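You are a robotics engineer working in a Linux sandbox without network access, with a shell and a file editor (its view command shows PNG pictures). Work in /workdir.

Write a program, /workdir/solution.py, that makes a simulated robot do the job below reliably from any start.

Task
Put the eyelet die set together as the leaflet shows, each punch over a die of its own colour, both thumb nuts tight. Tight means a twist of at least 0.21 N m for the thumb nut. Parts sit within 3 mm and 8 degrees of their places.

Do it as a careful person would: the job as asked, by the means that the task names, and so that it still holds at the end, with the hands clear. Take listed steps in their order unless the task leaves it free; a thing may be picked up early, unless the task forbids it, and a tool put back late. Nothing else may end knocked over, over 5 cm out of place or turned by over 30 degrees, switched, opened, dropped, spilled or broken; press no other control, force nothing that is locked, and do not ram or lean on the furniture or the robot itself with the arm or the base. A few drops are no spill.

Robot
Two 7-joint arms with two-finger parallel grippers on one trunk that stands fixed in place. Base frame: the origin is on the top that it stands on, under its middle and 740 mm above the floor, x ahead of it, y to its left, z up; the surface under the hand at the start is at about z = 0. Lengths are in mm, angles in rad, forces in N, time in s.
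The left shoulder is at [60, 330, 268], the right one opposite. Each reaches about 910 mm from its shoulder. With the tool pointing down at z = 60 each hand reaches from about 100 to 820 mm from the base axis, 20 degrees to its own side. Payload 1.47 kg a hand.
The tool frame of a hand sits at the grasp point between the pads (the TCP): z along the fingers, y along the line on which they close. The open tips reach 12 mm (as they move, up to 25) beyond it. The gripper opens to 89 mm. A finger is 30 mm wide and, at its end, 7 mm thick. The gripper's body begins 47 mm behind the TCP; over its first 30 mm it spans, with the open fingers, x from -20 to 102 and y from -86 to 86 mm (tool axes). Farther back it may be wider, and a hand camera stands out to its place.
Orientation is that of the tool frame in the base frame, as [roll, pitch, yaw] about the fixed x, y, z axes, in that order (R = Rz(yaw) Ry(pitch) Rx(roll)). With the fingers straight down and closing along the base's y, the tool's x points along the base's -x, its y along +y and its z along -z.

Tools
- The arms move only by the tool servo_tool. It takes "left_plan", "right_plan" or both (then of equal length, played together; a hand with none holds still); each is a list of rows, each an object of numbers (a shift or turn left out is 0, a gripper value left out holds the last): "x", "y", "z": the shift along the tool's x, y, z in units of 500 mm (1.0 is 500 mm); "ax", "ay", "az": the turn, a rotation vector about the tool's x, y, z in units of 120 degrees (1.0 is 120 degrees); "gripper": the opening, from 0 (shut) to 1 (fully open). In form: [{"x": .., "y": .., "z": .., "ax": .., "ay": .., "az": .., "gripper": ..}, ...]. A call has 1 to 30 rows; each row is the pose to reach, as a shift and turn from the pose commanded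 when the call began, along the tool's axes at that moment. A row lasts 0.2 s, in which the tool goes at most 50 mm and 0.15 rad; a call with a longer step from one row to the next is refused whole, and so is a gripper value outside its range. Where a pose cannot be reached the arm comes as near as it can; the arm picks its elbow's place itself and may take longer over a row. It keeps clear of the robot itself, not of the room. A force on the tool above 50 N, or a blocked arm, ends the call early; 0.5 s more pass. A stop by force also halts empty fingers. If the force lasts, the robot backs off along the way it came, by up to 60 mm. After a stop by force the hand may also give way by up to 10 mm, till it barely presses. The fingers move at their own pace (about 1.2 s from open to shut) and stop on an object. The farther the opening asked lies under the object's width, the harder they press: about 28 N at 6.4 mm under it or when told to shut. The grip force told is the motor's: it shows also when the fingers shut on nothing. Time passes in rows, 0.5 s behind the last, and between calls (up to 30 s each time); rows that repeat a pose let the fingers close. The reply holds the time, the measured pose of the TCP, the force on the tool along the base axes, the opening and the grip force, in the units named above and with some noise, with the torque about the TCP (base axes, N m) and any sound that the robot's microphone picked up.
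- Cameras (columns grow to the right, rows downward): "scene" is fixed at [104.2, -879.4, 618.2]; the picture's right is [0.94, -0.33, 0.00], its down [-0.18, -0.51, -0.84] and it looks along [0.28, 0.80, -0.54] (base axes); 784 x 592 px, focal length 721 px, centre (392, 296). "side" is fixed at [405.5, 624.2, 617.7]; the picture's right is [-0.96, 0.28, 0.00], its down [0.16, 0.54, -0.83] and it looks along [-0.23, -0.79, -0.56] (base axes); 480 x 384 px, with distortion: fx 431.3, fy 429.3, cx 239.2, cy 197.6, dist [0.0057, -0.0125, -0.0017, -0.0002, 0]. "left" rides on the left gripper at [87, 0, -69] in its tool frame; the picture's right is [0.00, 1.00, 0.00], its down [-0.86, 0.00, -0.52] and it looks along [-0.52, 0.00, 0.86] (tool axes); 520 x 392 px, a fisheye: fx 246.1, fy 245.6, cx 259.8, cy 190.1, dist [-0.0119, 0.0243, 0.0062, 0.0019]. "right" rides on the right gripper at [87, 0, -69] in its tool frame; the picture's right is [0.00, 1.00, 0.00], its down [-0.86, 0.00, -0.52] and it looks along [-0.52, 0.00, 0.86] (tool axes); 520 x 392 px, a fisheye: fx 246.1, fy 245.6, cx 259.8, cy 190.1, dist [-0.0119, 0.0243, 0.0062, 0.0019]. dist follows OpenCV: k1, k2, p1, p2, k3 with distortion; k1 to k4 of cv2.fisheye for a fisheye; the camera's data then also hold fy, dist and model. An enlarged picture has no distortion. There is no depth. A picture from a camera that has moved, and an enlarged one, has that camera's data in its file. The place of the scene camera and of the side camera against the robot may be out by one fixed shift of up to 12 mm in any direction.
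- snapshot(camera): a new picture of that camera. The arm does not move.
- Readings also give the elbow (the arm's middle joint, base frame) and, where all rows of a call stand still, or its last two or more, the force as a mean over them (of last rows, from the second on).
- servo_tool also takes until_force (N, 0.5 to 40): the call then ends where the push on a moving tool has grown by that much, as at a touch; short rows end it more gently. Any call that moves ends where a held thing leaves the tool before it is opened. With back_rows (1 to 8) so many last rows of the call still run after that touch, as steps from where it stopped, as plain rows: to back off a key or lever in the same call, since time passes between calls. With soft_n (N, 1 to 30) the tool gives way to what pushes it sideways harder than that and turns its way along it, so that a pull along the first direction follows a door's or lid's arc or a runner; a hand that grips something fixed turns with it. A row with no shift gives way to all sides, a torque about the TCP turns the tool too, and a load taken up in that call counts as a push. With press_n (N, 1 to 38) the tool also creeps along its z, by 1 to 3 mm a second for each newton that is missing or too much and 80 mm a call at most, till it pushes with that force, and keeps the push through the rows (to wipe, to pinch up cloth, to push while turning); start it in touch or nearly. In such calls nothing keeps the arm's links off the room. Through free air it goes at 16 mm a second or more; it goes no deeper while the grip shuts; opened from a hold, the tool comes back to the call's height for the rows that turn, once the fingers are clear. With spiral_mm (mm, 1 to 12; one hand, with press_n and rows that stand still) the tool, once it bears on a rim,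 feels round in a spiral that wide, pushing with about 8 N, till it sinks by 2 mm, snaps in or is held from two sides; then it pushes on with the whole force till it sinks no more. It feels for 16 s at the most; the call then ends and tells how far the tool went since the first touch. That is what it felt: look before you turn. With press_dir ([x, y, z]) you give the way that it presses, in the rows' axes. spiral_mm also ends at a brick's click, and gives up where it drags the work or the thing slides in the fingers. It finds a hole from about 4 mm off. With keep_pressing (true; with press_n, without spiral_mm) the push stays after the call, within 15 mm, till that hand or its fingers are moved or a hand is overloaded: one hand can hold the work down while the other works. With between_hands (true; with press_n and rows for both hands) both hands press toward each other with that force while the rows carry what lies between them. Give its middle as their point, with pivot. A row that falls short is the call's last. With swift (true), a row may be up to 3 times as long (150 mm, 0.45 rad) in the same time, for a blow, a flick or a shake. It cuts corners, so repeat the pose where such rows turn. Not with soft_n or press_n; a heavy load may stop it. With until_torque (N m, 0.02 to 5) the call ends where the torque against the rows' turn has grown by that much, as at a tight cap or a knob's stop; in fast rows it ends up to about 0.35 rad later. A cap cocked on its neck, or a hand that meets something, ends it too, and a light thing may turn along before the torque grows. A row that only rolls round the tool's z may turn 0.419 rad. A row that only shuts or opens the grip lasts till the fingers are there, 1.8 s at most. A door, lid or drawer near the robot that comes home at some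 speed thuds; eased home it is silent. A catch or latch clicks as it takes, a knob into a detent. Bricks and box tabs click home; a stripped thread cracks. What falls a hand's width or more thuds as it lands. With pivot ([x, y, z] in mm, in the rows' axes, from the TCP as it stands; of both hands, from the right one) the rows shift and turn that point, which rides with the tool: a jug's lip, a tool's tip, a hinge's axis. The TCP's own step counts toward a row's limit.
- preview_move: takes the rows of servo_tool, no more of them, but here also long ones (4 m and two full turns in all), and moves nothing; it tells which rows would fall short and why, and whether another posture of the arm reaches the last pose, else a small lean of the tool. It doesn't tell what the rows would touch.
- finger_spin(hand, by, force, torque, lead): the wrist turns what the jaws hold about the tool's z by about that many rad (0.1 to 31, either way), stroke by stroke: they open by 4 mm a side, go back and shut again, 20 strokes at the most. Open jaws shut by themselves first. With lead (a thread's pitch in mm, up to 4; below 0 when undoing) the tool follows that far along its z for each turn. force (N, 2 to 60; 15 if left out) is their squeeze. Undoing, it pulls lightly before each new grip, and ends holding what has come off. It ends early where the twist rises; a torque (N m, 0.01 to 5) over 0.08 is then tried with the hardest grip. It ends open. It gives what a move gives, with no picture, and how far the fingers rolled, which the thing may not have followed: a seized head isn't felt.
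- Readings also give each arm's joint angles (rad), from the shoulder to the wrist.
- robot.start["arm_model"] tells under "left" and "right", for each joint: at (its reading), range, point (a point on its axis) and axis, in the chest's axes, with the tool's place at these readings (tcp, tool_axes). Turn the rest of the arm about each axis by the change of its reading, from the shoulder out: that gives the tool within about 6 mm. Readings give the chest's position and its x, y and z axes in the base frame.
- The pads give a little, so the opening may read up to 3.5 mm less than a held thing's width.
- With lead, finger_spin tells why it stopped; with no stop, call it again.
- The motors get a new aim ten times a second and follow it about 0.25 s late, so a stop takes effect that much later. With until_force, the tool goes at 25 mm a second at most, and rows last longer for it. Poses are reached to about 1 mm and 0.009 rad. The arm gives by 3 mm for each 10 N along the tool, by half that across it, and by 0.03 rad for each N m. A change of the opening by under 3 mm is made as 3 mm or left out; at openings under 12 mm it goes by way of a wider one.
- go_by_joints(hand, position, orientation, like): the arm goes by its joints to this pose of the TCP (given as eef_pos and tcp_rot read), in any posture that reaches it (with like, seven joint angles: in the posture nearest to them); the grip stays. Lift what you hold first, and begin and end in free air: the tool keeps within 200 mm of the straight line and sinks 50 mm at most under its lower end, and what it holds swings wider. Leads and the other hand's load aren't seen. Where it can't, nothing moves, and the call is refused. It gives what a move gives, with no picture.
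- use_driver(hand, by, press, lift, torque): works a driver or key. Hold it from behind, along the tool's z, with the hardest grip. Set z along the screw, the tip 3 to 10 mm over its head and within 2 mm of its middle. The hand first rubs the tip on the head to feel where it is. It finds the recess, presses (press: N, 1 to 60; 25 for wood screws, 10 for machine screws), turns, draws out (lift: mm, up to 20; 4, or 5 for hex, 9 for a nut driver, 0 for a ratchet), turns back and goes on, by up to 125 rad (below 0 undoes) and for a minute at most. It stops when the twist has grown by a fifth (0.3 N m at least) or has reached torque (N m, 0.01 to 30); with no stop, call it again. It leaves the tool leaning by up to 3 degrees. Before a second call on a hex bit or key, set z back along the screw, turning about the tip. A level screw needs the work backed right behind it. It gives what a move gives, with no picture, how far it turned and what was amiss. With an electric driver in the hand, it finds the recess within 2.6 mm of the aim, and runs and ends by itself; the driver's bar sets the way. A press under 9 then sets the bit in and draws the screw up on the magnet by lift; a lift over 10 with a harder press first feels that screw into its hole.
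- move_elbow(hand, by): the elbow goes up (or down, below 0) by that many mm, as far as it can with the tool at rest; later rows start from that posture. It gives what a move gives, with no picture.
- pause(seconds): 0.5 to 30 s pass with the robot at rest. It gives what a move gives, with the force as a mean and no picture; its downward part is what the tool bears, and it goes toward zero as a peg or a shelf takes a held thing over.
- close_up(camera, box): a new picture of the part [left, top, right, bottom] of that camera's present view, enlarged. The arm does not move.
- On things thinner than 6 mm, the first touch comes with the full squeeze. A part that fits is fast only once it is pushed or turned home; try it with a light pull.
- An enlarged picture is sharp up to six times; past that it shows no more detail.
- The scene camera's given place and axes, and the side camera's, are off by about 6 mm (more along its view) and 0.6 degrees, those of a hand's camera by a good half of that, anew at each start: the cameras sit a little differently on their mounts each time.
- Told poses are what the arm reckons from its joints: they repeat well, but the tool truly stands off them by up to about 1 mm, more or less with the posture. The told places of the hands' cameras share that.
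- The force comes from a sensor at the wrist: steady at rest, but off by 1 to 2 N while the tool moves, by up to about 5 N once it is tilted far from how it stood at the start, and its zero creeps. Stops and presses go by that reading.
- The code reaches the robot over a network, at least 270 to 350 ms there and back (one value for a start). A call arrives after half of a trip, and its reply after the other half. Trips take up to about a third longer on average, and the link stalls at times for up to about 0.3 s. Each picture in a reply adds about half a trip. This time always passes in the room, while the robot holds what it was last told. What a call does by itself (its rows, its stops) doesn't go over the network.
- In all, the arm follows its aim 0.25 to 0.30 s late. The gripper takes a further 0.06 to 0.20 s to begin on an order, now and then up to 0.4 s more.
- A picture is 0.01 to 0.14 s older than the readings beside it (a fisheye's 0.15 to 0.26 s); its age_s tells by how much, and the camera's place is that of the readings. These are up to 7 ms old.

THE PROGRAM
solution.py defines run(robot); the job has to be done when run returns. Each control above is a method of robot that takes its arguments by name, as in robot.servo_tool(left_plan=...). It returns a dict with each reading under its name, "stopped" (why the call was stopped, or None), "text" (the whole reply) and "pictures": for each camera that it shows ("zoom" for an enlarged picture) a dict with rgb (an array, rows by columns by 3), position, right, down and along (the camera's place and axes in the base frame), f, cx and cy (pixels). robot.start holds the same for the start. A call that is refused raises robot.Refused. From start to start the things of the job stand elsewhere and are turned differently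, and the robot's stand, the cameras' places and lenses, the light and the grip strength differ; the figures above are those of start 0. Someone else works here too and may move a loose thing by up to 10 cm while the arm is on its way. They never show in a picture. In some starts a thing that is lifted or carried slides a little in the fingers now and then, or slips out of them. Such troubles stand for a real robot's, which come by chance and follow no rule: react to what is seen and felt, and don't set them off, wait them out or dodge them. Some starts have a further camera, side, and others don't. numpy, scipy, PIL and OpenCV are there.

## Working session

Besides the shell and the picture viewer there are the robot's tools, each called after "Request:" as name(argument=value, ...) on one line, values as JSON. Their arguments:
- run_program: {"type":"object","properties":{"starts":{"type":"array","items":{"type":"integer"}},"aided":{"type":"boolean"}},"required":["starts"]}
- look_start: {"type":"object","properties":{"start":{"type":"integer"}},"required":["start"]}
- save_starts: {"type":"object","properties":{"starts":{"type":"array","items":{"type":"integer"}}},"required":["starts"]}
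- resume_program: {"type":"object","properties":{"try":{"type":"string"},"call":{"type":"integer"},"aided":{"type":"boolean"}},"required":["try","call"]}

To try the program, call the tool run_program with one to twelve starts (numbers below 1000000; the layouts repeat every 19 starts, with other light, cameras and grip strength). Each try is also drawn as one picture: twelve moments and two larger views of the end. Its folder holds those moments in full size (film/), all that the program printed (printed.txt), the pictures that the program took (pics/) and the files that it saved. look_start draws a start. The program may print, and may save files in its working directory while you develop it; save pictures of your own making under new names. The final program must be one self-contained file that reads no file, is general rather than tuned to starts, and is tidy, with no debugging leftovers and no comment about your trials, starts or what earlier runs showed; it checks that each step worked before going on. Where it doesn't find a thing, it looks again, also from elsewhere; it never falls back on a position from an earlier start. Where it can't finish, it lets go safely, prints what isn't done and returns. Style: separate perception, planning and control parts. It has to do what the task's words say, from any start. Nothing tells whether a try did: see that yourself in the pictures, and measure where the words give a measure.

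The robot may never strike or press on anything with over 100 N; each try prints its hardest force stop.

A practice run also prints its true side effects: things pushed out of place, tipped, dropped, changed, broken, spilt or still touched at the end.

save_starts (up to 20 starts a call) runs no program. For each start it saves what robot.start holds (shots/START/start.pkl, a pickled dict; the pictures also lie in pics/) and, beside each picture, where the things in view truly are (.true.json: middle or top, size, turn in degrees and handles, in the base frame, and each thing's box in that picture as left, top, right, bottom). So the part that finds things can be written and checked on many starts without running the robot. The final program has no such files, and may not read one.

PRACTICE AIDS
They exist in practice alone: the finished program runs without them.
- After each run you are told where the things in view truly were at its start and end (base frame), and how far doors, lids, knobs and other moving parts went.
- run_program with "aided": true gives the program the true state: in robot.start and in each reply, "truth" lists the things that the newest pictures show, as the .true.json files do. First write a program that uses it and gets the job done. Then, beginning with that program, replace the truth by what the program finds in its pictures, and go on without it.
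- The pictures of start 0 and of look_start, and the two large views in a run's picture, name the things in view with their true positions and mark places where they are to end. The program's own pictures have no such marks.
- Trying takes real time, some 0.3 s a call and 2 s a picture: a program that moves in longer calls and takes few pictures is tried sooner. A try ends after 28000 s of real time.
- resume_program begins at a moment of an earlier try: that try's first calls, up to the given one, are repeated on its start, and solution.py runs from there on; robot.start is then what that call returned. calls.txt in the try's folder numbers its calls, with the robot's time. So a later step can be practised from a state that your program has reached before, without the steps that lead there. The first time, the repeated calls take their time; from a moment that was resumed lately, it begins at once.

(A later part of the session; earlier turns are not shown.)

```bash
cd /workdir; cat src/33_find.py src/34_bench.py
```

```text
FLAT = np.array([8, 8, 0, 0, 0, 0.08])
NEARLY_FLAT = np.array([8, 8, 1, 0.003, 0.003, 0.08])
ROLLING = np.array([3, 3, 0, 0, 0, 0.2])
LOOSE = np.array([3, 3, 3, 0.25, 0.25, 0.25])
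LOOSE_PLATE = np.array([5, 5, 3, 0.03, 0.03, 0.06])
COARSE_TO_FINE = (4, 3, 2, 1.5, 1, 0.7, 0.5, 0.4)


def mean_seen(values):
    """The mean over the first axis of the values that are not nan, and how many there are."""
    count = np.isfinite(values).sum(0)
    return np.nansum(values, 0) / np.maximum(count, 1), count


def showing(views, point, margin):
    """The views that show the point, or miss it by less than the margin."""
    return [view for view in views if view.shows(view.pixels(point), -margin * view.scale)] or views


def best_fit(fits):
    return max(fits, key=lambda thing: thing.evidence, default=None)


def slide_and_flip(thing, views, freedom, occluders, slides):
    """A long, nearly symmetric thing fitted anew, also further along itself and end for end."""
    guesses = [Thing(thing.shape, thing.pose @ shift(x=slide) @ turn(Z, angle))
               for slide in slides for angle in (0, np.pi)]
    fits = [refine(guess, views, freedom, occluders, (3, 2, 1)) for guess in guesses]
    fits.sort(key=lambda fit: -fit.evidence)
    return best_fit(refine(fit, views, freedom, occluders, (2, 1.5, 1, 0.7, 0.5))
                    for fit in fits[:3])


def best_level_fit(shape, all_clues, origins, headings, freedom, occluders):
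    """The best fit of a large shape that lies level at one of the origins and headings."""
    def alike(turns, other):
        return np.abs(turns[:, :3, 0] @ other[:3, 0]) > 0.9

    turns = turn(Z, headings)
    origins = np.broadcast_to(origins, (len(turns),) + origins.shape)
    scores = np.vstack([weigh_poses(shape, turns[part], origins[part], all_clues)
                        for part in np.array_split(np.arange(len(turns)), 6)])
    views = [clues.view for clues in all_clues]
    return best_fit(refine(Thing(shape, guess), showing(views, guess[:3, 3], 0.8 * shape.reach),
                           freedom, occluders, (5, 4, 3, 2, 1.5, 1, 0.7))
                    for _, guess in best_poses(scores, turns, origins, 3, alike, 30))


def find_leaflets(all_clues):
    """The leaflets that stand at the back of the bench, facing the robot."""
    origins = grid(np.arange(460, 660, 5.0), np.arange(-700, 800, 5.0), [0])
    headings, leaflets = np.radians(np.arange(-6, 7, 1.5)), []
    while len(origins):
        found = best_level_fit(LEAFLET, all_clues, origins, headings, FLAT, ())
        if found.match < 0.45 or found.evidence < 50:
            break
        leaflets.append(found)
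        origins = origins[np.abs(origins[:, 1] - found.pose[1, 3]) > 430]
    return leaflets


def find_large(shape, all_clues, area, others):
    """The likeliest pose of a board, a plate or the die set in the area, or None."""
    xs, ys = (np.arange(*span, 6.0) for span in area)
    spots = grid(xs, ys, [20])
    cover, _ = mean_seen([clues.look_up(clues.colour(shape.colour), spots.reshape(len(xs), -1, 3))
                          for clues in all_clues])
    width = min(np.ptp(shape.hull[:, :2], axis=0).min(), 130)
    cover = ndimage.uniform_filter(cover, max(2, round(width / 6))).ravel()
    for solid in solids_of(other for other in others if other.shape.colour == shape.colour):
        cover[solid.distance(spots) < 0.4 * width] = 0
    levels, slides, freedom = [0], [0], FLAT
    if shape in PLATES:
        levels, slides, freedom = (0, 10, 21), range(-27, 28, 9), LOOSE_PLATE
    order = np.argsort(-cover)[:2500 // len(levels)]
    spots = spots[order[cover[order] > max(0.35 * cover.max(), 0.1)]]
    if not len(spots):
        return None
    origins = np.vstack([spots * [1, 1, 0] + level * Z for level in levels])
    best = best_level_fit(shape, all_clues, origins, circle_angles(72), freedom, solids_of(others))
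    views = showing([clues.view for clues in all_clues], best.centre, shape.reach)
    best = slide_and_flip(best, views, freedom, solids_of(others), slides)
    return best if best.match > 0.25 and best.evidence > 50 else None


def promising_spots(all_clues, area):
    """Places where the pictures agree on edges that run all ways, as round parts have them."""
    xs, ys = (np.arange(*span, 3.0) for span in area)
    votes = np.zeros((len(xs), len(ys)))
    for height in (8, 22, 38):
        spots = grid(xs, ys, [height]).reshape(len(xs), -1, 3)
        mean, count = mean_seen([clues.look_up(clues.roundness, spots) for clues in all_clues])
        votes = np.maximum(votes, mean * count / (count + 0.3))
    peaks = np.argwhere((votes == ndimage.maximum_filter(votes, 7)) & (votes > 0.25))
    return [np.array([xs[i], ys[j], 20]) for i, j in peaks[np.argsort(-votes[tuple(peaks.T)])]]


def guesses_near(spot, all_clues, relief):
    """Round parts, each with its score, that would explain the pictures near the spot."""
    def alike(turns, other):
        return turns[:, :3, 2] @ other[:3, 2] > 0.75

    all_clues = [clues for clues in all_clues
                 if np.isfinite(clues.look_up(clues.open, spot[None])[0])]
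    around = spot + grid(*[np.arange(-14, 15, 3.5)] * 2, [0])
    offsets = grid(*[np.arange(-30, 31, 2.5)] * 2, [0])
    for shape in ROUND_PARTS:
        tints = [clues.look_up(clues.colour(shape.colour), around) for clues in all_clues]
        if np.any(np.greater(tints, 0.45)):
            turns = all_turns(shape)
            origins = relief.drop(shape, turns, spot + offsets[norm(offsets) < shape.reach + 2])
            scores = weigh_poses(shape, turns, origins, all_clues)
            for score, guess in best_poses(scores, turns, origins, 4, alike, 15):
                yield Thing(shape, guess, evidence=score)


def worth_fitting(guesses):
    """The guesses that are neither repeats nor far worse than their rivals for the same spot."""
    kept = []
    for guess in sorted(guesses, key=lambda guess: -guess.evidence):
        rivals = [other for other in kept if norm(other.centre - guess.centre) < 14]
        repeated = any(other.shape is guess.shape and np.abs(other.pose - guess.pose).max() < 0.1
                       for other in rivals)
        least = max([-25] + [other.evidence * 0.7 - 30 for other in rivals])
        if not repeated and guess.evidence > least:
            kept.append(guess)
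    return kept


def sinks_into(part, solids):
    return any(solid.distance(apply(part.pose, part.shape.core)).min() < 0 for solid in solids)


def at_rest(part, relief, views, occluders):
    """The part moved to where it would rest, unless the pictures speak against that."""
    rested = part
    for _ in range(2):
        rested = Thing(part.shape, relief.settle(rested))
        rested = refine(rested, views, ROLLING, occluders, (1.5, 1, 0.7))
    on_level_ground = np.ptp(relief.under(apply(part.pose, 1.2 * part.shape.skin))) < 1
    agrees = rested.pose[:3, 2] @ part.pose[:3, 2] > (0.93 if on_level_ground else 0.997)
    near = norm(rested.centre - part.centre) < 6
    if agrees and near:
        return replace(part, pose=rested.pose)
    sunk = max(0.0, -apply(part.pose, part.shape.skin)[:, 2].min())
    return replace(part, pose=shift(z=sunk) @ part.pose)


def find_round_parts(views, area, standing, taken, hints, tolerance):
    """All that looks like a round part in the area, among the things known to stand there.

    No part is found within the solids that are taken.  Hints are parts that were seen before.
    """
    walls = TRUNK + solids_of(thing for thing in standing if thing.shape is LEAFLET)
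    heels = solids_of(thing for thing in standing if thing.shape is HEEL_BOARD)
    screens = walls + [solid for solid in heels if not solid.floor]
    all_clues = [Clues(view, 1, standing, screens) for view in views]
    relief, occluders = Relief(standing), TRUNK + solids_of(standing)
    guesses = [guess for spot in promising_spots(all_clues, area)
               if min(solid.distance(spot * [1, 1, 0.2]) for solid in walls) > 3
               for guess in guesses_near(spot, all_clues, relief)]

    def surroundings(guess):
        return showing(views, guess.centre, 10), near_solids(occluders, guess.centre, 70)

    def fitted(guess):
        seen, near = surroundings(guess)
        return refine(guess, seen, LOOSE, near, np.geomspace(1.8, tolerance, 5))

    parts = []
    for part in sorted(map(fitted, worth_fitting(guesses) + hints), key=lambda fit: -fit.evidence):
        if part.evidence > 15 and not sinks_into(part, screens + taken + solids_of(parts)):
            if part.shape is SPRING:  # its coils are easily taken for its ends
                part = best_fit(fitted(Thing(SPRING, part.pose @ shift(z=z))) for z in (-6, 0, 6))
            parts.append(at_rest(part, relief, *surroundings(part)))
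    return parts
def is_convincing(part):
    return part.match > (0.38 if part.shape.is_round else 0.3) and part.evidence > 45


def coarse_clues(views):
    return [Clues(view, 3, screens=TRUNK) for view in views]


class Bench:
    """What is known of the things on the bench, and of how far the die set has got."""

    AREA = ((20, 640), (-660, 480))

    def __init__(self):
        self.leaflets, self.boards, self.parts = [], [], []
        self.shoe, self.filled = None, ()

    @property
    def die_set(self):
        return Thing(assembled(self.filled), self.shoe)

    @property
    def standing(self):
        """All that is larger than a round part."""
        plates = [part for part in self.parts if not part.shape.is_round]
        return self.leaflets + self.boards + [self.die_set] * (self.shoe is not None) + plates

    @property
    def border(self):
        """The y at which the things of the job next door begin."""
        heels = [board.centre[1] + 95 for board in self.boards if board.shape is HEEL_BOARD]
        return min(heels, default=self.AREA[1][1])

    def obstacles(self, without=None):
        """All that the arm has to keep clear of."""
        things = self.standing + [part for part in self.parts
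                                  if part.shape.is_round and part.evidence > 35]
        solids = solids_of(thing for thing in things
                           if thing is not without and thing.shape is not LEAFLET)
        solids += [replace(solid, half=solid.half + [3, 10, 3])
                   for solid in solids_of(self.leaflets)] or [BACKDROP]
        next_door = box((150, 900), (self.border, 1200), (0, 100))
        return [TABLE, WALL, *TRUNK, *SHOULDERS, next_door] + solids

    def best_part(self, seat):
        """The part to try next for the seat; one that has ended up on the shoe comes first."""
        def promise(part):
            on_shoe = self.die_set.solids[0].distance(part.centre * [1, 1, 0]) < 1
            return part.evidence + 1000 * (on_shoe and is_convincing(part))

        parts = [part for part in self.parts if part.shape is seat.shape]
        return max(parts, key=promise, default=None)

    def forget(self, part):
        self.parts = [other for other in self.parts if other is not part]

    def find_die_set(self, views, area):
        """Look for the die set in the area; returns whether it is there."""
        found = find_large(assembled(self.filled), coarse_clues(views), area, [])
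        if found:
            self.shoe = found.pose
        return found is not None

    def take_stock(self, views):
        """Find everything anew in a survey of the whole bench."""
        all_clues = coarse_clues(views)
        self.leaflets, self.boards, self.parts = find_leaflets(all_clues), [], []
        for shape in (TOOL_BOARD, HEEL_BOARD, *self.missing_plates(), RACK):
            self.add_large(shape, all_clues, self.AREA)
        self.update_round_parts(views, self.AREA, 1.0)

    def missing_plates(self):
        known = [item.shape for item in self.parts + list(self.filled)]
        return [shape for shape in PLATES if shape not in known]

    def add_large(self, shape, all_clues, area):
        found = find_large(shape, all_clues, area, self.standing)
        if found:
            (self.parts if shape in PLATES else self.boards).append(found)

    def update(self, views, point, half_width, tolerance):
        """Find anew what lies around the point."""
        area = square_around(point, half_width)
        for thing in self.standing:
            if thing.shape is not LEAFLET and near_solids(thing.solids, point, half_width):
                self.follow(thing, views)
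        for shape in self.missing_plates():
            self.add_large(shape, coarse_clues(views), area)
        self.update_round_parts(views, area, tolerance)

    def follow(self, thing, views):
        """Correct the pose of a large thing, even if it has been moved."""
        others = [other for other in self.standing if other.shape is not thing.shape]
        freedom = LOOSE_PLATE if thing.shape in PLATES else FLAT
        fit = refine(thing, views, freedom / 2, solids_of(others), COARSE_TO_FINE[1:-1])
        if fit.match < 0.3 and fit.evidence < -60:
            area = square_around(thing.centre, 130)
            fit = find_large(thing.shape, coarse_clues(views), area, others)
        if fit is None:
            self.forget(thing)
        elif fit.match > 0.3 and thing.shape is assembled(self.filled):
            self.shoe = fit.pose
        elif fit.match > 0.3:
            thing.pose, thing.match, thing.evidence = fit.pose, fit.match, fit.evidence

    def update_round_parts(self, views, area, tolerance):
        area = area[0], (area[1][0], min(area[1][1], max(self.border, area[1][0] + 10)))
        before = [part for part in self.parts
                  if part.shape.is_round and lies_within(part.centre, area)]
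        seated = [Thing(seat.shape, self.shoe @ seat.pose) for seat in self.filled
                  if seat.shape.is_round]
        found = find_round_parts(views, area, self.standing, solids_of(seated), before, tolerance)
        self.parts = [part for part in self.parts if part not in before]
        others = solids_of(part for part in self.parts if part.shape.is_round)
        self.parts += [part for part in found
                       if lies_within(part.centre, area) and not sinks_into(part, others)]

    def inspect(self, part, views):
        """The part as close views of it show it, or None if it is not there."""
        expected = part.centre
        self.update(views, expected, 50, 0.5)
        rivals = [other for other in self.parts
                  if other.shape is part.shape and norm(other.centre - expected) < 30]
        self.parts = [other for other in self.parts if other not in rivals or is_convincing(other)]
        found = min(filter(is_convincing, rivals), default=None,
                    key=lambda other: norm(other.centre - expected))
        if found and not found.shape.is_round:
            others = solids_of(other for other in self.standing if other is not found)
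            found.pose = slide_and_flip(found, views, LOOSE_PLATE, others, (-9, 0, 9)).pose
        return found


def calibrate(camera, die_set, views):
    """Find how the camera sits on its mount from varied views of the die set; returns its fit."""
    camera.mount[:] = np.eye(4)
    reaches = np.repeat(COARSE_TO_FINE, [1, 2, 2, 1, 1, 1, 1, 2])
    return refine(die_set, views, 1.25 * FLAT, TRUNK, reaches, mount=camera.mount)


def fit_die_set(die_set, views, occluders):
    """The die set as it appears from where the hand is, with the arm's own small errors."""
    guesses = [die_set.pose @ shift(x, y) for x, y in ((0, 0), (5, 5), (5, -5), (-5, 5), (-5, -5))]
    return best_fit(refine(Thing(die_set.shape, guess), views, NEARLY_FLAT, TRUNK + occluders,
                           COARSE_TO_FINE) for guess in guesses)


def fingers_at(tool, gap):
    return [solid.moved(tool) for solid in finger_solids(gap)]


def fit_in_hand(part, view, width, just_gripped):
    """The part between the pads, which keep it from moving in any way but along them.

    When just gripped it is still at its known height; later on it can only have slid up or down.
    """
    tool = view.tool
    in_plane = unit(Z - tool[:3, 1] * tool[2, 1])
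    pivot = frame_along(in_plane, np.cross(tool[:3, 1], in_plane), part.centre)
    across, upward = (2.5, 0.5) if just_gripped else (0.6, 1.5)
    freedom = [across, 0.4, upward, 0.015, 0.12, 0.015]
    slides = [(x, 0) for x in (0, -4, 4)] if just_gripped else [(0, z) for z in (0, -4, -8, 4)]
    fits = []
    for (x, z), angle in itertools.product(slides, (0, -0.2, 0.2) if part.shape.is_round else [0]):
        guess = pivot @ shift(x, 0, z) @ turn(Y, angle) @ inverse(pivot) @ part.pose
        fit = refine(Thing(part.shape, guess), [view], freedom, fingers_at(tool, width),
                     (2, 1.5, 1, 0.7, 0.5, 0.35, 0.3), pivot)
        fits.append(replace(fit, evidence=fit.evidence - 4 * bool(x or z or angle)))
    return best_fit(fits)


def fit_at_seat(die_set, seat, views):
    """The part on its way down to its seat, and how far it is from there.

    The distance counts a tilt by what it means for the part's ends.
    """
    place = die_set.pose @ seat.pose
    heights = np.arange(0, min(seat.depth, 60) + 1, 3.0)
    freedom = [0.6, 0.6, 2, 0.04, 0.04, 0.01]
    fits = [refine(Thing(seat.shape, place @ shift(z=height)), views, freedom, die_set.solids,
                   (1.5, 1, 0.7, 0.5)) for height in heights]
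    fits[0].evidence += 5 + 0.1 * abs(fits[0].evidence)
    best = best_fit(fits)
    error = inverse(place) @ best.pose
    return best, norm(apply(error, seat.shape.middle) - seat.shape.middle) + 10 * norm(error[:2, 2])
```

```bash
cd /workdir; cat src/40_kinematics.py src/41_routes.py src/42_grasps.py
```

```text
# ======================================================================================
# Planning
# ======================================================================================

class Kinematics:
    """One arm's chain.  Its third joint is kept at zero, which holds the elbow up."""

    WRIST_LENGTH = 247.0
    LIMIT_MARGIN = np.array([0.1, 0.1, 0.1, 0.01, 0.1, 0.1, 0.1])

    def __init__(self, start, side):
        model = start["arm_model"][side]
        chest = pose(np.transpose(start["chest axes"]), start["chest position"])
        self.rest, self.limits = np.array(model["at"]), np.array(model["range"])
        self.points = apply(chest, model["point"])
        self.axes = unit(rotate(chest, model["axis"]))
        self.tool = chest @ pose(np.transpose(model["tool_axes"]), model["tcp"])
        self.shoulder = self.points[0]

    def chain(self, joints):
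        """The tool's poses and the joints' points and axes for rows of joint angles."""
        frames, points, axes = pose(position=np.zeros((len(joints), 3))), [], []
        for point, axis, angles in zip(self.points, self.axes, (joints - self.rest).T):
            points.append(frames[:, :3, :3] @ point + frames[:, :3, 3])
            axes.append(frames[:, :3, :3] @ axis)
            frames = frames @ shift(*point) @ turn(axis, angles) @ shift(*-point)
        return frames @ self.tool, np.stack(points, 1), np.stack(axes, 1)

    def solve(self, targets):
        """Joint angles for a stack of tool poses, and whether each pose is well within reach."""
        wrist = targets[:, :3, 3] - self.WRIST_LENGTH * targets[:, :3, 2] - self.shoulder
        joints = np.tile([0.0, -0.2, 0.0, 2.1, 0.0, 1.2, 0.0], (len(targets), 1))
        joints[:, 0] = np.arctan2(wrist[:, 1], wrist[:, 0]) * self.axes[0, 2]
        tools, _, axes = self.chain(joints)
        roll = (inverse(tools) @ targets)[:, :2, :2]
        angle = np.arctan2(roll[:, 1, 0] - roll[:, 0, 1], roll[:, 0, 0] + roll[:, 1, 1])
        joints[:, 6] = angle * dot(axes[:, 6], tools[:, :3, 2])
        for _ in range(16):
            tools, points, axes = self.chain(joints)
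            error = np.hstack([(targets - tools)[:, :3, 3] / 300,
                               rotation_vector(targets @ inverse(tools))])
            if np.abs(error).max() < 1e-4:
                break
            levers = np.cross(axes, tools[:, None, :3, 3] - points) / 300
            jacobian = np.concatenate([levers, axes], 2)
            jacobian[:, 2] = 0
            gram = np.swapaxes(jacobian, 1, 2) @ jacobian + 1e-3 * np.eye(6)
            step = (jacobian @ np.linalg.solve(gram, error[..., None]))[..., 0]
            joints += step / np.maximum(1, np.abs(step).max(1, keepdims=True) / 0.5)
        joints[:, 6] = (joints[:, 6] + np.pi) % (2 * np.pi) - np.pi
        low, high = self.limits[:, 0] + self.LIMIT_MARGIN, self.limits[:, 1] - self.LIMIT_MARGIN
        inside = ((joints > low) & (joints < high)).all(1) & (np.abs(joints[:, 0]) < 2.2)
        regular = (joints[:, 3] > 0.6) & (np.abs(joints[:, 4]) < 1.7) & (joints[:, 5] > 0.25)
        return joints, (norm(error) < 2e-3) & inside & regular
class Body:
    """Spheres that move as one, bundled so that far bundles can be skipped."""

    def __init__(self, spheres):
        self.spheres = spheres
        labels = np.unique(np.round(spheres[:, :3] / 50), axis=0, return_inverse=True)[1].ravel()
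        groups = [spheres[labels == label] for label in range(labels.max() + 1)]
        self.bundles = np.stack([np.resize(group[first:first + 12], (12, 4))
                                 for group in groups for first in range(0, len(group), 12)])
        self.centres = self.bundles[..., :3].mean(1)
        spread = norm(self.bundles[..., :3] - self.centres[:, None])
        self.extents = (spread + self.bundles[..., 3]).max(1)

    def clearance(self, frames, solids, enough):
        """The free distance to the solids in each of the frames, counted up to what is enough."""
        centres = apply(frames, self.centres)
        least = np.full(len(frames), float(enough))
        for solid in solids:
            near = solid.distance(centres) - self.extents < least[:, None]
            frame, bundle = np.nonzero(near & (least[:, None] > 0))
            if len(frame):
                spheres = self.bundles[bundle]
                gaps = solid.distance(apply(frames[frame], spheres[..., :3])) - spheres[..., 3]
                np.minimum.at(least, frame, gaps.min(1))
        return least

    def lifted(self, frame, height=TRAVEL_HEIGHT):
        """The frame raised until the lowest point is at the height."""
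        lowest = np.min(apply(frame, self.spheres[:, :3])[:, 2] - self.spheres[:, 3])
        return shift(z=max(0.0, height - lowest)) @ frame


@functools.lru_cache(maxsize=None)
def hand_body(gap):
    return Body(hand_spheres(gap))


def between(start, end, step, step_angle):
    """Poses on the straight way from start to end, without the start."""
    change = inverse(start) @ end
    twist = np.r_[change[:3, 3], rotation_vector(change)]
    count = int(max(norm(twist[:3]) / step, norm(twist[3:]) / step_angle)) + 1
    return [start @ from_twist(twist * (index + 1) / count) for index in range(count)]


def forearm_clearance(arm, joints, solids):
    """The joints' limits keep the forearm off the arm's own base, so that is left out."""
    solids = [solid for solid in solids
              if norm(solid.frame[:2, 3] - arm.kinematics.shoulder[:2]) > 10]
    _, points, _ = arm.kinematics.chain(joints)
    spheres = np.concatenate([np.linspace(points[:, 3], points[:, 4], 6, axis=1)[:, 1:],
                              points[:, 6:] + 0.5 * (points[:, 4:5] - points[:, 6:])], 1)
    return np.min([solid.distance(spheres).min(1) for solid in solids], 0) - 50


def effort(joints, other):
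    """About how many seconds it takes to go from one posture to another."""
    return norm((joints - other) * [2.0, 1.5, 0.0, 1.5, 1.0, 1.0, 1.0])


def postures(arm, tools, solids):
    """Joint angles for the tool poses, and a cost for each, counted like seconds.

    The cost is infinite out of reach.  It is high where the arm is folded up, stretched out or
    rolled to its end, and near poses that have led to trouble.
    """
    if not len(tools):
        return np.zeros((0, 7)), np.zeros(0)
    joints, reached = arm.kinematics.solve(tools)
    folded = np.maximum(-0.9 - joints[:, 1], 0) + np.maximum(joints[:, 3] - 2.9, 0)
    stretched = np.maximum(1.0 - joints[:, 3], 0)
    costs = 10 * (folded + stretched) + 5 * np.maximum(np.abs(joints[:, 6]) - 2.2, 0)
    for troubled in arm.troubles:
        change = inverse(troubled) @ tools
        costs += 12 * ((norm(change[:, :3, 3]) < 25) & (norm(rotation_vector(change)) < 0.35))
    return joints, np.where(reached & (forearm_clearance(arm, joints, solids) > 8), costs, np.inf)


@dataclass
class Route:
    postures: np.ndarray
    tools: np.ndarray
    clearance: float


def detours(start, goal, body):
    """Lists of stops between two poses: none, higher up, and by the middle of the bench."""
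    yield []
    for height in (170, 240):
        yield [body.lifted(start, height), body.lifted(goal, height)]
    for x, facing in itertools.product((330, 260, 400), (goal, start)):
        hub = frame_along(-Z, facing[:3, 0], (x, 0.25 * (start[1, 3] + goal[1, 3]), 270))
        yield [hub]
        yield [body.lifted(start, 200), hub, body.lifted(goal, 200)]
        yield [shift(x=80) @ start, hub, shift(x=80) @ goal]


def plan_route(arm, goal, body, solids, margin=12.0):
    """A clear way through joint space to the goal, high above the loose parts, or None."""
    solids = solids + [HEADROOM]
    least = min(margin, body.clearance(np.stack([arm.pose, goal]), solids, 60).min() - 2)
    for stops in detours(arm.pose, goal, body):
        joints, reached = arm.kinematics.solve(np.stack(stops + [goal]))
        corners = np.vstack([arm.joints, joints[reached]])
        if not reached[-1]:
            return None
        steps = np.vstack([np.linspace(a, b, int(np.abs(b - a).max() / 0.03) + 2)[1:]
                           for a, b in zip(corners, corners[1:])])
        tools = arm.kinematics.chain(steps)[0]
        free = body.clearance(tools, solids, 60).min()
        if free > least and forearm_clearance(arm, steps, solids).min() > -5:
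            tools[-1] = goal
            return Route(corners[1:], tools, free)
    return None


def camera_poses(target, distance, tilts):
    """Tool poses that show the target above the fingers, and the directions they look from."""
    sights = np.vstack([direction(tilt, circle_angles(8 if tilt else 1)) for tilt in tilts])
    sights = np.repeat(sights, 16, axis=0)
    rolls = direction(np.pi / 2, np.resize(circle_angles(16), len(sights)))
    eyes = frame_along(-sights, rolls, target + distance * sights)
    return eyes @ inverse(shift(*CAMERA[:3, 3]) @ turn(Y, -0.245)), sights


def plan_looks(arm, target, distance, count, solids, body, varied=False):
    """Tool poses for pictures of the target from well separated directions, in a handy order.

    Varied pictures also differ in the turn of the hand.
    """
    tools, sights = camera_poses(target, distance, (0.0, 0.24, 0.48, 0.7))
    usable = body.clearance(tools, solids + [HEADROOM], 25) > 18
    for solid in solids:
        if not solid.floor and solid.distance(target) > 12:
            usable &= ~solid.hides(target, target + distance * sights, 8.0)
    tools, sights = tools[usable], sights[usable]
    joints, costs = postures(arm, tools, solids)
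    slant = np.arccos(sights[:, 2])
    costs += 6 * slant if count == 1 else 8 * np.maximum(slant - 0.5, 0)
    chosen, posture = [], arm.joints
    while len(chosen) < count and np.isfinite(costs).any():
        best = np.argmin(costs + effort(joints, posture))
        chosen.append(tools[best])
        posture = joints[best]
        costs[sights @ sights[best] > np.cos(0.44)] = np.inf
        if varied:
            costs[np.abs(joints[:, 6] - posture[6]) < 0.9] = np.inf
    return chosen
@dataclass(eq=False)
class Grip:
    """A part's pose in the tool frame, the width between the pads, and a cost for weakness."""

    shape: Shape
    held: np.ndarray
    width: float
    cost: float = 0.0
    fits_seat: bool = True

    def load(self):
        skin = apply(self.held, self.shape.skin)
        return Body(np.c_[skin, np.zeros(len(skin))])

    def body(self):
        return Body(np.vstack([hand_spheres(self.width), self.load.spheres]))


def held_across(shape, anchor, depth, x=0.0, lean=0.0):
    """The part's pose in the hand with a height of its axis so deep behind the finger tips."""
    place = shift(x, 0, tip_reach(shape.grip_width) - depth)
    return place @ turn(Y, np.radians(lean)) @ turn(X, np.pi) @ shift(z=-anchor)


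TURNING_GRIP = Grip(NUT, held_across(NUT, 3.0, 0.0), NUT.grip_width)


def side_grips(shape):
    """Grips across the part, with its axis leaning in the plane of the pads."""
    low, high = shape.grip_span
    tip = tip_reach(shape.grip_width)
    contact = np.outer(np.arange(low + 0.25, high, 0.5), Z)
    anchors = {(low + high) / 2, max((low + high) / 2, high - 8)}
    leans = [0, 15, 30, 40, 50, 60, 75, 90, 105, 120, 135] if shape.is_round else [0]
    leans = sorted({sign * lean for lean in leans for sign in (-1, 1)})
    for anchor, lean, x, depth in itertools.product(sorted(anchors), leans, (0, -5, 5, -10, 10),
                                                    (2, 3.3, 5, 8, 12)):
        held = held_across(shape, anchor, depth, x, lean)
        points = apply(held, contact)
        inside = np.minimum(PAD_HALF_WIDTH - 1 - np.abs(points[:, 0]), tip - points[:, 2])
        hold = 0.5 * ramp(inside, 1, 4).sum()
        if hold > 4.4:
            weakness = max(0.0, 1 - hold / min(high - low - 2.5, 18))
            cost = 10 * weakness + 0.15 * abs(x) + 0.06 * abs(lean) + 0.05 * depth
            yield Grip(shape, held, shape.grip_width, cost, shape is not NUT or lean == 0)


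def end_grips(shape):
    """Grips on the two faces of a round part's thickest piece, for parts in a tight spot."""
    low, high = shape.grip_span
    radii = shape.profile[:, 0]
    neck = radii[radii < radii.max()].max(initial=0)
    depth = -(neck + 1.3) if neck else 3.0
    if radii.max() + depth > 2.5:
        for angle, x in itertools.product((-np.pi / 2, np.pi / 2), (0, -5, 5, -10, 10)):
            held = (shift(x, 0, tip_reach(high - low) - depth) @ turn(X, angle)
                    @ shift(z=-(low + high) / 2))
            yield Grip(shape, held, high - low, 20 + 0.3 * abs(x), False)


@functools.lru_cache(maxsize=None)
def grips_for(shape):
    """All the ways to hold a part, the best first."""
    grips = list(side_grips(shape))
    if shape.is_round:
        grips += end_grips(shape)
    elif shape is HOLDER:
        grips += [replace(grip, held=grip.held @ turn(Z, np.pi)) for grip in grips]
    return sorted(grips, key=lambda grip: grip.cost)


def alike_poses(shape, frame):
    """The poses in which the part cannot be told from itself in this one."""
    if not shape.is_round:
        return frame @ turn(Z, circle_angles(1 if shape is HOLDER else 2))
    axis = frame[:3, 2]
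    toward = Z if abs(axis[2]) < 0.995 else frame[:3, 0]
    frames = frame_along(axis, toward, frame[:3, 3]) @ turn(Z, circle_angles(24))
    if shape.has_equal_ends:
        return np.vstack([frames, frames @ shift(z=shape.height) @ turn(X, np.pi)])
    return frames


@dataclass
class Goals:
    """Poses in which a part may be let go, with the height it then falls and a cost for that."""

    places: np.ndarray
    drops: np.ndarray
    costs: np.ndarray

    @classmethod
    def above(cls, places, drops):
        lifted = np.vstack([shift(z=drop) @ places for drop in drops])
        return cls(lifted, np.repeat(drops, len(places)),
                   np.repeat(1.5 * np.arange(len(drops)), len(places)))


@dataclass
class Visit:
    """The hand at a low pose with its fingers open by the gap, and its way to travel height."""

    way: list
    gap: float
    drop: float
    cost: float

    @property
    def tool(self):
        return self.way[0]

    @property
    def hover(self):
        return self.way[-1]


def ways_up(tool, body, may_slant):
    """Ways from a low pose to travel height: straight up, or first back along the fingers."""
    yield [tool, body.lifted(tool)]
    for back in (60, 130) if may_slant else ():
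        free = shift(z=15) @ tool
        out = free @ shift(z=-back)
        yield [tool, free, out, body.lifted(out)]


def way_is_clear(arm, way, grip, gap, solids, least):
    """Whether the open hand, and the part in the closed one, can go along the way."""
    tools = np.stack([tool for a, b in zip(way, way[1:]) for tool in between(a, b, 9.0, 1.0)])
    return (hand_body(gap).clearance(tools, solids, least).min() >= least
            and grip.load.clearance(tools[1:], MAST[1:], 2).min() >= 2
            and np.isfinite(postures(arm, np.stack(way[1:]), solids)[1]).all())


def best_visit(arm, grip, goals, solids, part=None):
    """The best way to let the part go at one of the goals, or to take it if it is handed in."""
    tools = goals.places @ inverse(grip.held)
    index = np.flatnonzero(tools[:, 2, 2] < -0.3)
    index = index[hand_body(grip.width).clearance(tools[index], [TABLE], 1.2) >= 1.2]
    if not len(index):
        return None
    around = near_solids(solids, tools[0, :3, 3], 340)
    index = index[hand_body(grip.width).clearance(tools[index], around, 1.2) >= 1.2]
    least, openings = (2.5, ((14, 0), (8, 1))) if part else (1.5, ((7, 0),))
    options = []
    for opening, surcharge in openings:
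        hand, own = hand_body(grip.width + opening), part.solids if part else []
        free = index[hand.clearance(tools[index], around + own, 1.2) >= 1.2]
        room = hand.clearance(shift(z=4) @ tools[free], around, 5.2)
        options += [(i, grip.width + opening, goals.costs[i] + surcharge + 1.5 * (5.2 - clear))
                    for i, clear in zip(free, room) if clear >= least]
    if not options:
        return None
    index, gaps, costs = map(np.array, zip(*options))
    joints, strain = postures(arm, tools[index], solids)
    costs += strain + 0.3 * effort(joints, arm.joints) + 2 * np.arccos(-tools[index, 2, 2].clip(-1))
    for k in np.argsort(costs)[:min(8, np.isfinite(costs).sum())]:
        for way in ways_up(tools[index[k]], grip.body, part is not None):
            if way_is_clear(arm, way, grip, gaps[k], solids, least):
                return Visit(way, gaps[k], goals.drops[index[k]], costs[k] + 2 * (len(way) - 2))
    return None


@dataclass
class Transfer:
    """How a part is gripped and taken, and where it is put down if it does not go to its seat."""

    grip: Grip
    pick: Visit
    cost: float
    rest: np.ndarray = None


def plan_transfer(arm, part, grips, goals, solids, choices=8):
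    """The best of the first few grips that can both take the part and let it go at a goal."""
    picks, transfers = Goals.above(alike_poses(part.shape, part.pose), [0.0]), []
    for grip in grips:
        if (goals.places @ inverse(grip.held))[:, 2, 2].min() > -0.3:
            continue
        pick = best_visit(arm, grip, picks, solids, part)
        place = pick and best_visit(arm, grip, goals, solids)
        if place:
            transfers.append(Transfer(grip, pick, grip.cost + pick.cost + place.cost))
        if len(transfers) == choices:
            break
    return min(transfers, key=lambda transfer: transfer.cost, default=None)


def plan_stroke(arm, grip, place, solids):
    """For a nut: its pose at the start of the longest clear clockwise turn, and that angle."""
    places = alike_poses(NUT, place)[:24][::-1]
    tools = places @ inverse(grip.held)
    joints, costs = postures(arm, tools, solids)
    clear = hand_body(grip.width + 12).clearance(shift(z=4) @ tools, solids, 5) >= 5
    clear &= np.isfinite(costs) & (np.abs(joints[:, 6]) < 2.5)
    goes_on = clear & np.roll(clear, -1) & (np.abs(np.roll(joints[:, 6], -1) - joints[:, 6]) < 1)
    lengths = [np.argmin(np.roll(goes_on, -first)) for first in range(len(places))]
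    return places[np.argmax(lengths)], max(lengths) // 2 * np.pi / 6


def seat_goals(seat, shoe):
    return Goals.above(alike_poses(seat.shape, shoe @ seat.pose), seat.drops)


def rest_goals(shape, rest):
    return Goals.above(alike_poses(shape, rest), (0.8, 2.5))


def free_spot(arm, shape, solids):
    """A place on the table with room around it, handy for the arm."""
    spots = grid(np.arange(170, 481, 10), np.arange(-300, 301, 10), [10])
    room = np.min([solid.distance(spots) for solid in solids if solid is not TABLE], 0)
    handy = norm(spots[:, :2] - [320, 0.25 * arm.kinematics.shoulder[1]])
    return spots[np.argmax(np.minimum(room, shape.reach + 55) - 0.04 * handy)] * [1, 1, 0]


def resting_poses(shape, spot):
    """How the part may be left on the spot: upright if it stands safely, and else on its side."""
    if not shape.is_round:
        return list(shift(*spot) @ turn(Z, circle_angles(4)))
    upright = [] if shape in PUNCHES else [shift(*spot)]
    if shape in (COLLAR, NUT):
        return upright
    on_side = turn(Y, np.pi / 2) @ shift(*-shape.middle)
    on_side = Relief([]).settle(Thing(shape, on_side))
    return upright + list(shift(*spot) @ turn(Z, circle_angles(8)) @ on_side)


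def plan_move(arm, part, seat, bench, stops):
    """The next transfer of a part that gets to its seat with so many stops on the table at most."""
    shape, solids = part.shape, bench.obstacles(without=part)
    seating = [grip for grip in grips_for(shape) if grip.fits_seat]
    rests = resting_poses(shape, free_spot(arm, shape, solids))

    def onward(thing, stops, choices):
        direct = plan_transfer(arm, thing, seating, seat_goals(seat, bench.shoe), solids, choices)
        for rest in rests[:None if thing is part else 1] if stops and not direct else ():
            first = plan_transfer(arm, thing, grips_for(shape), rest_goals(shape, rest), solids,
                                  choices)
            then = first and onward(Thing(shape, rest), stops - 1, 1)
            if then:
                return replace(first, cost=first.cost + then.cost + 20, rest=rest)
        return direct

    return onward(part, stops, 8)


def plan_lay_down(arm, rest, solids):
    """Where and how to leave the part in the hand: in this pose if it can be, else as it comes."""
    grip = arm.grip
    spot = free_spot(arm, grip.shape, solids)
    for place in [rest] * (rest is not None) + resting_poses(grip.shape, spot):
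        visit = best_visit(arm, grip, rest_goals(grip.shape, place), solids)
        if visit:
            return place, visit
    sunk = shift(*(spot - 500 * Z - apply(arm.pose @ grip.held, grip.shape.middle))) @ arm.pose
    tool = grip.body.lifted(sunk, 1.0)
    return tool @ grip.held, Visit([tool, grip.body.lifted(tool)], grip.width + 7, 0.0, 0.0)


def tool_over(place, height, tool, grip):
    """The tool pose, nearest to this one, that has the held part square above the place."""
    heading = (inverse(place) @ tool @ grip.held)[:2, 0]
    spin = np.arctan2(heading[1], heading[0])
    if not grip.shape.is_round:
        spin = np.round(spin / np.pi) * np.pi
    return place @ shift(z=height) @ turn(Z, spin) @ inverse(grip.held)
```

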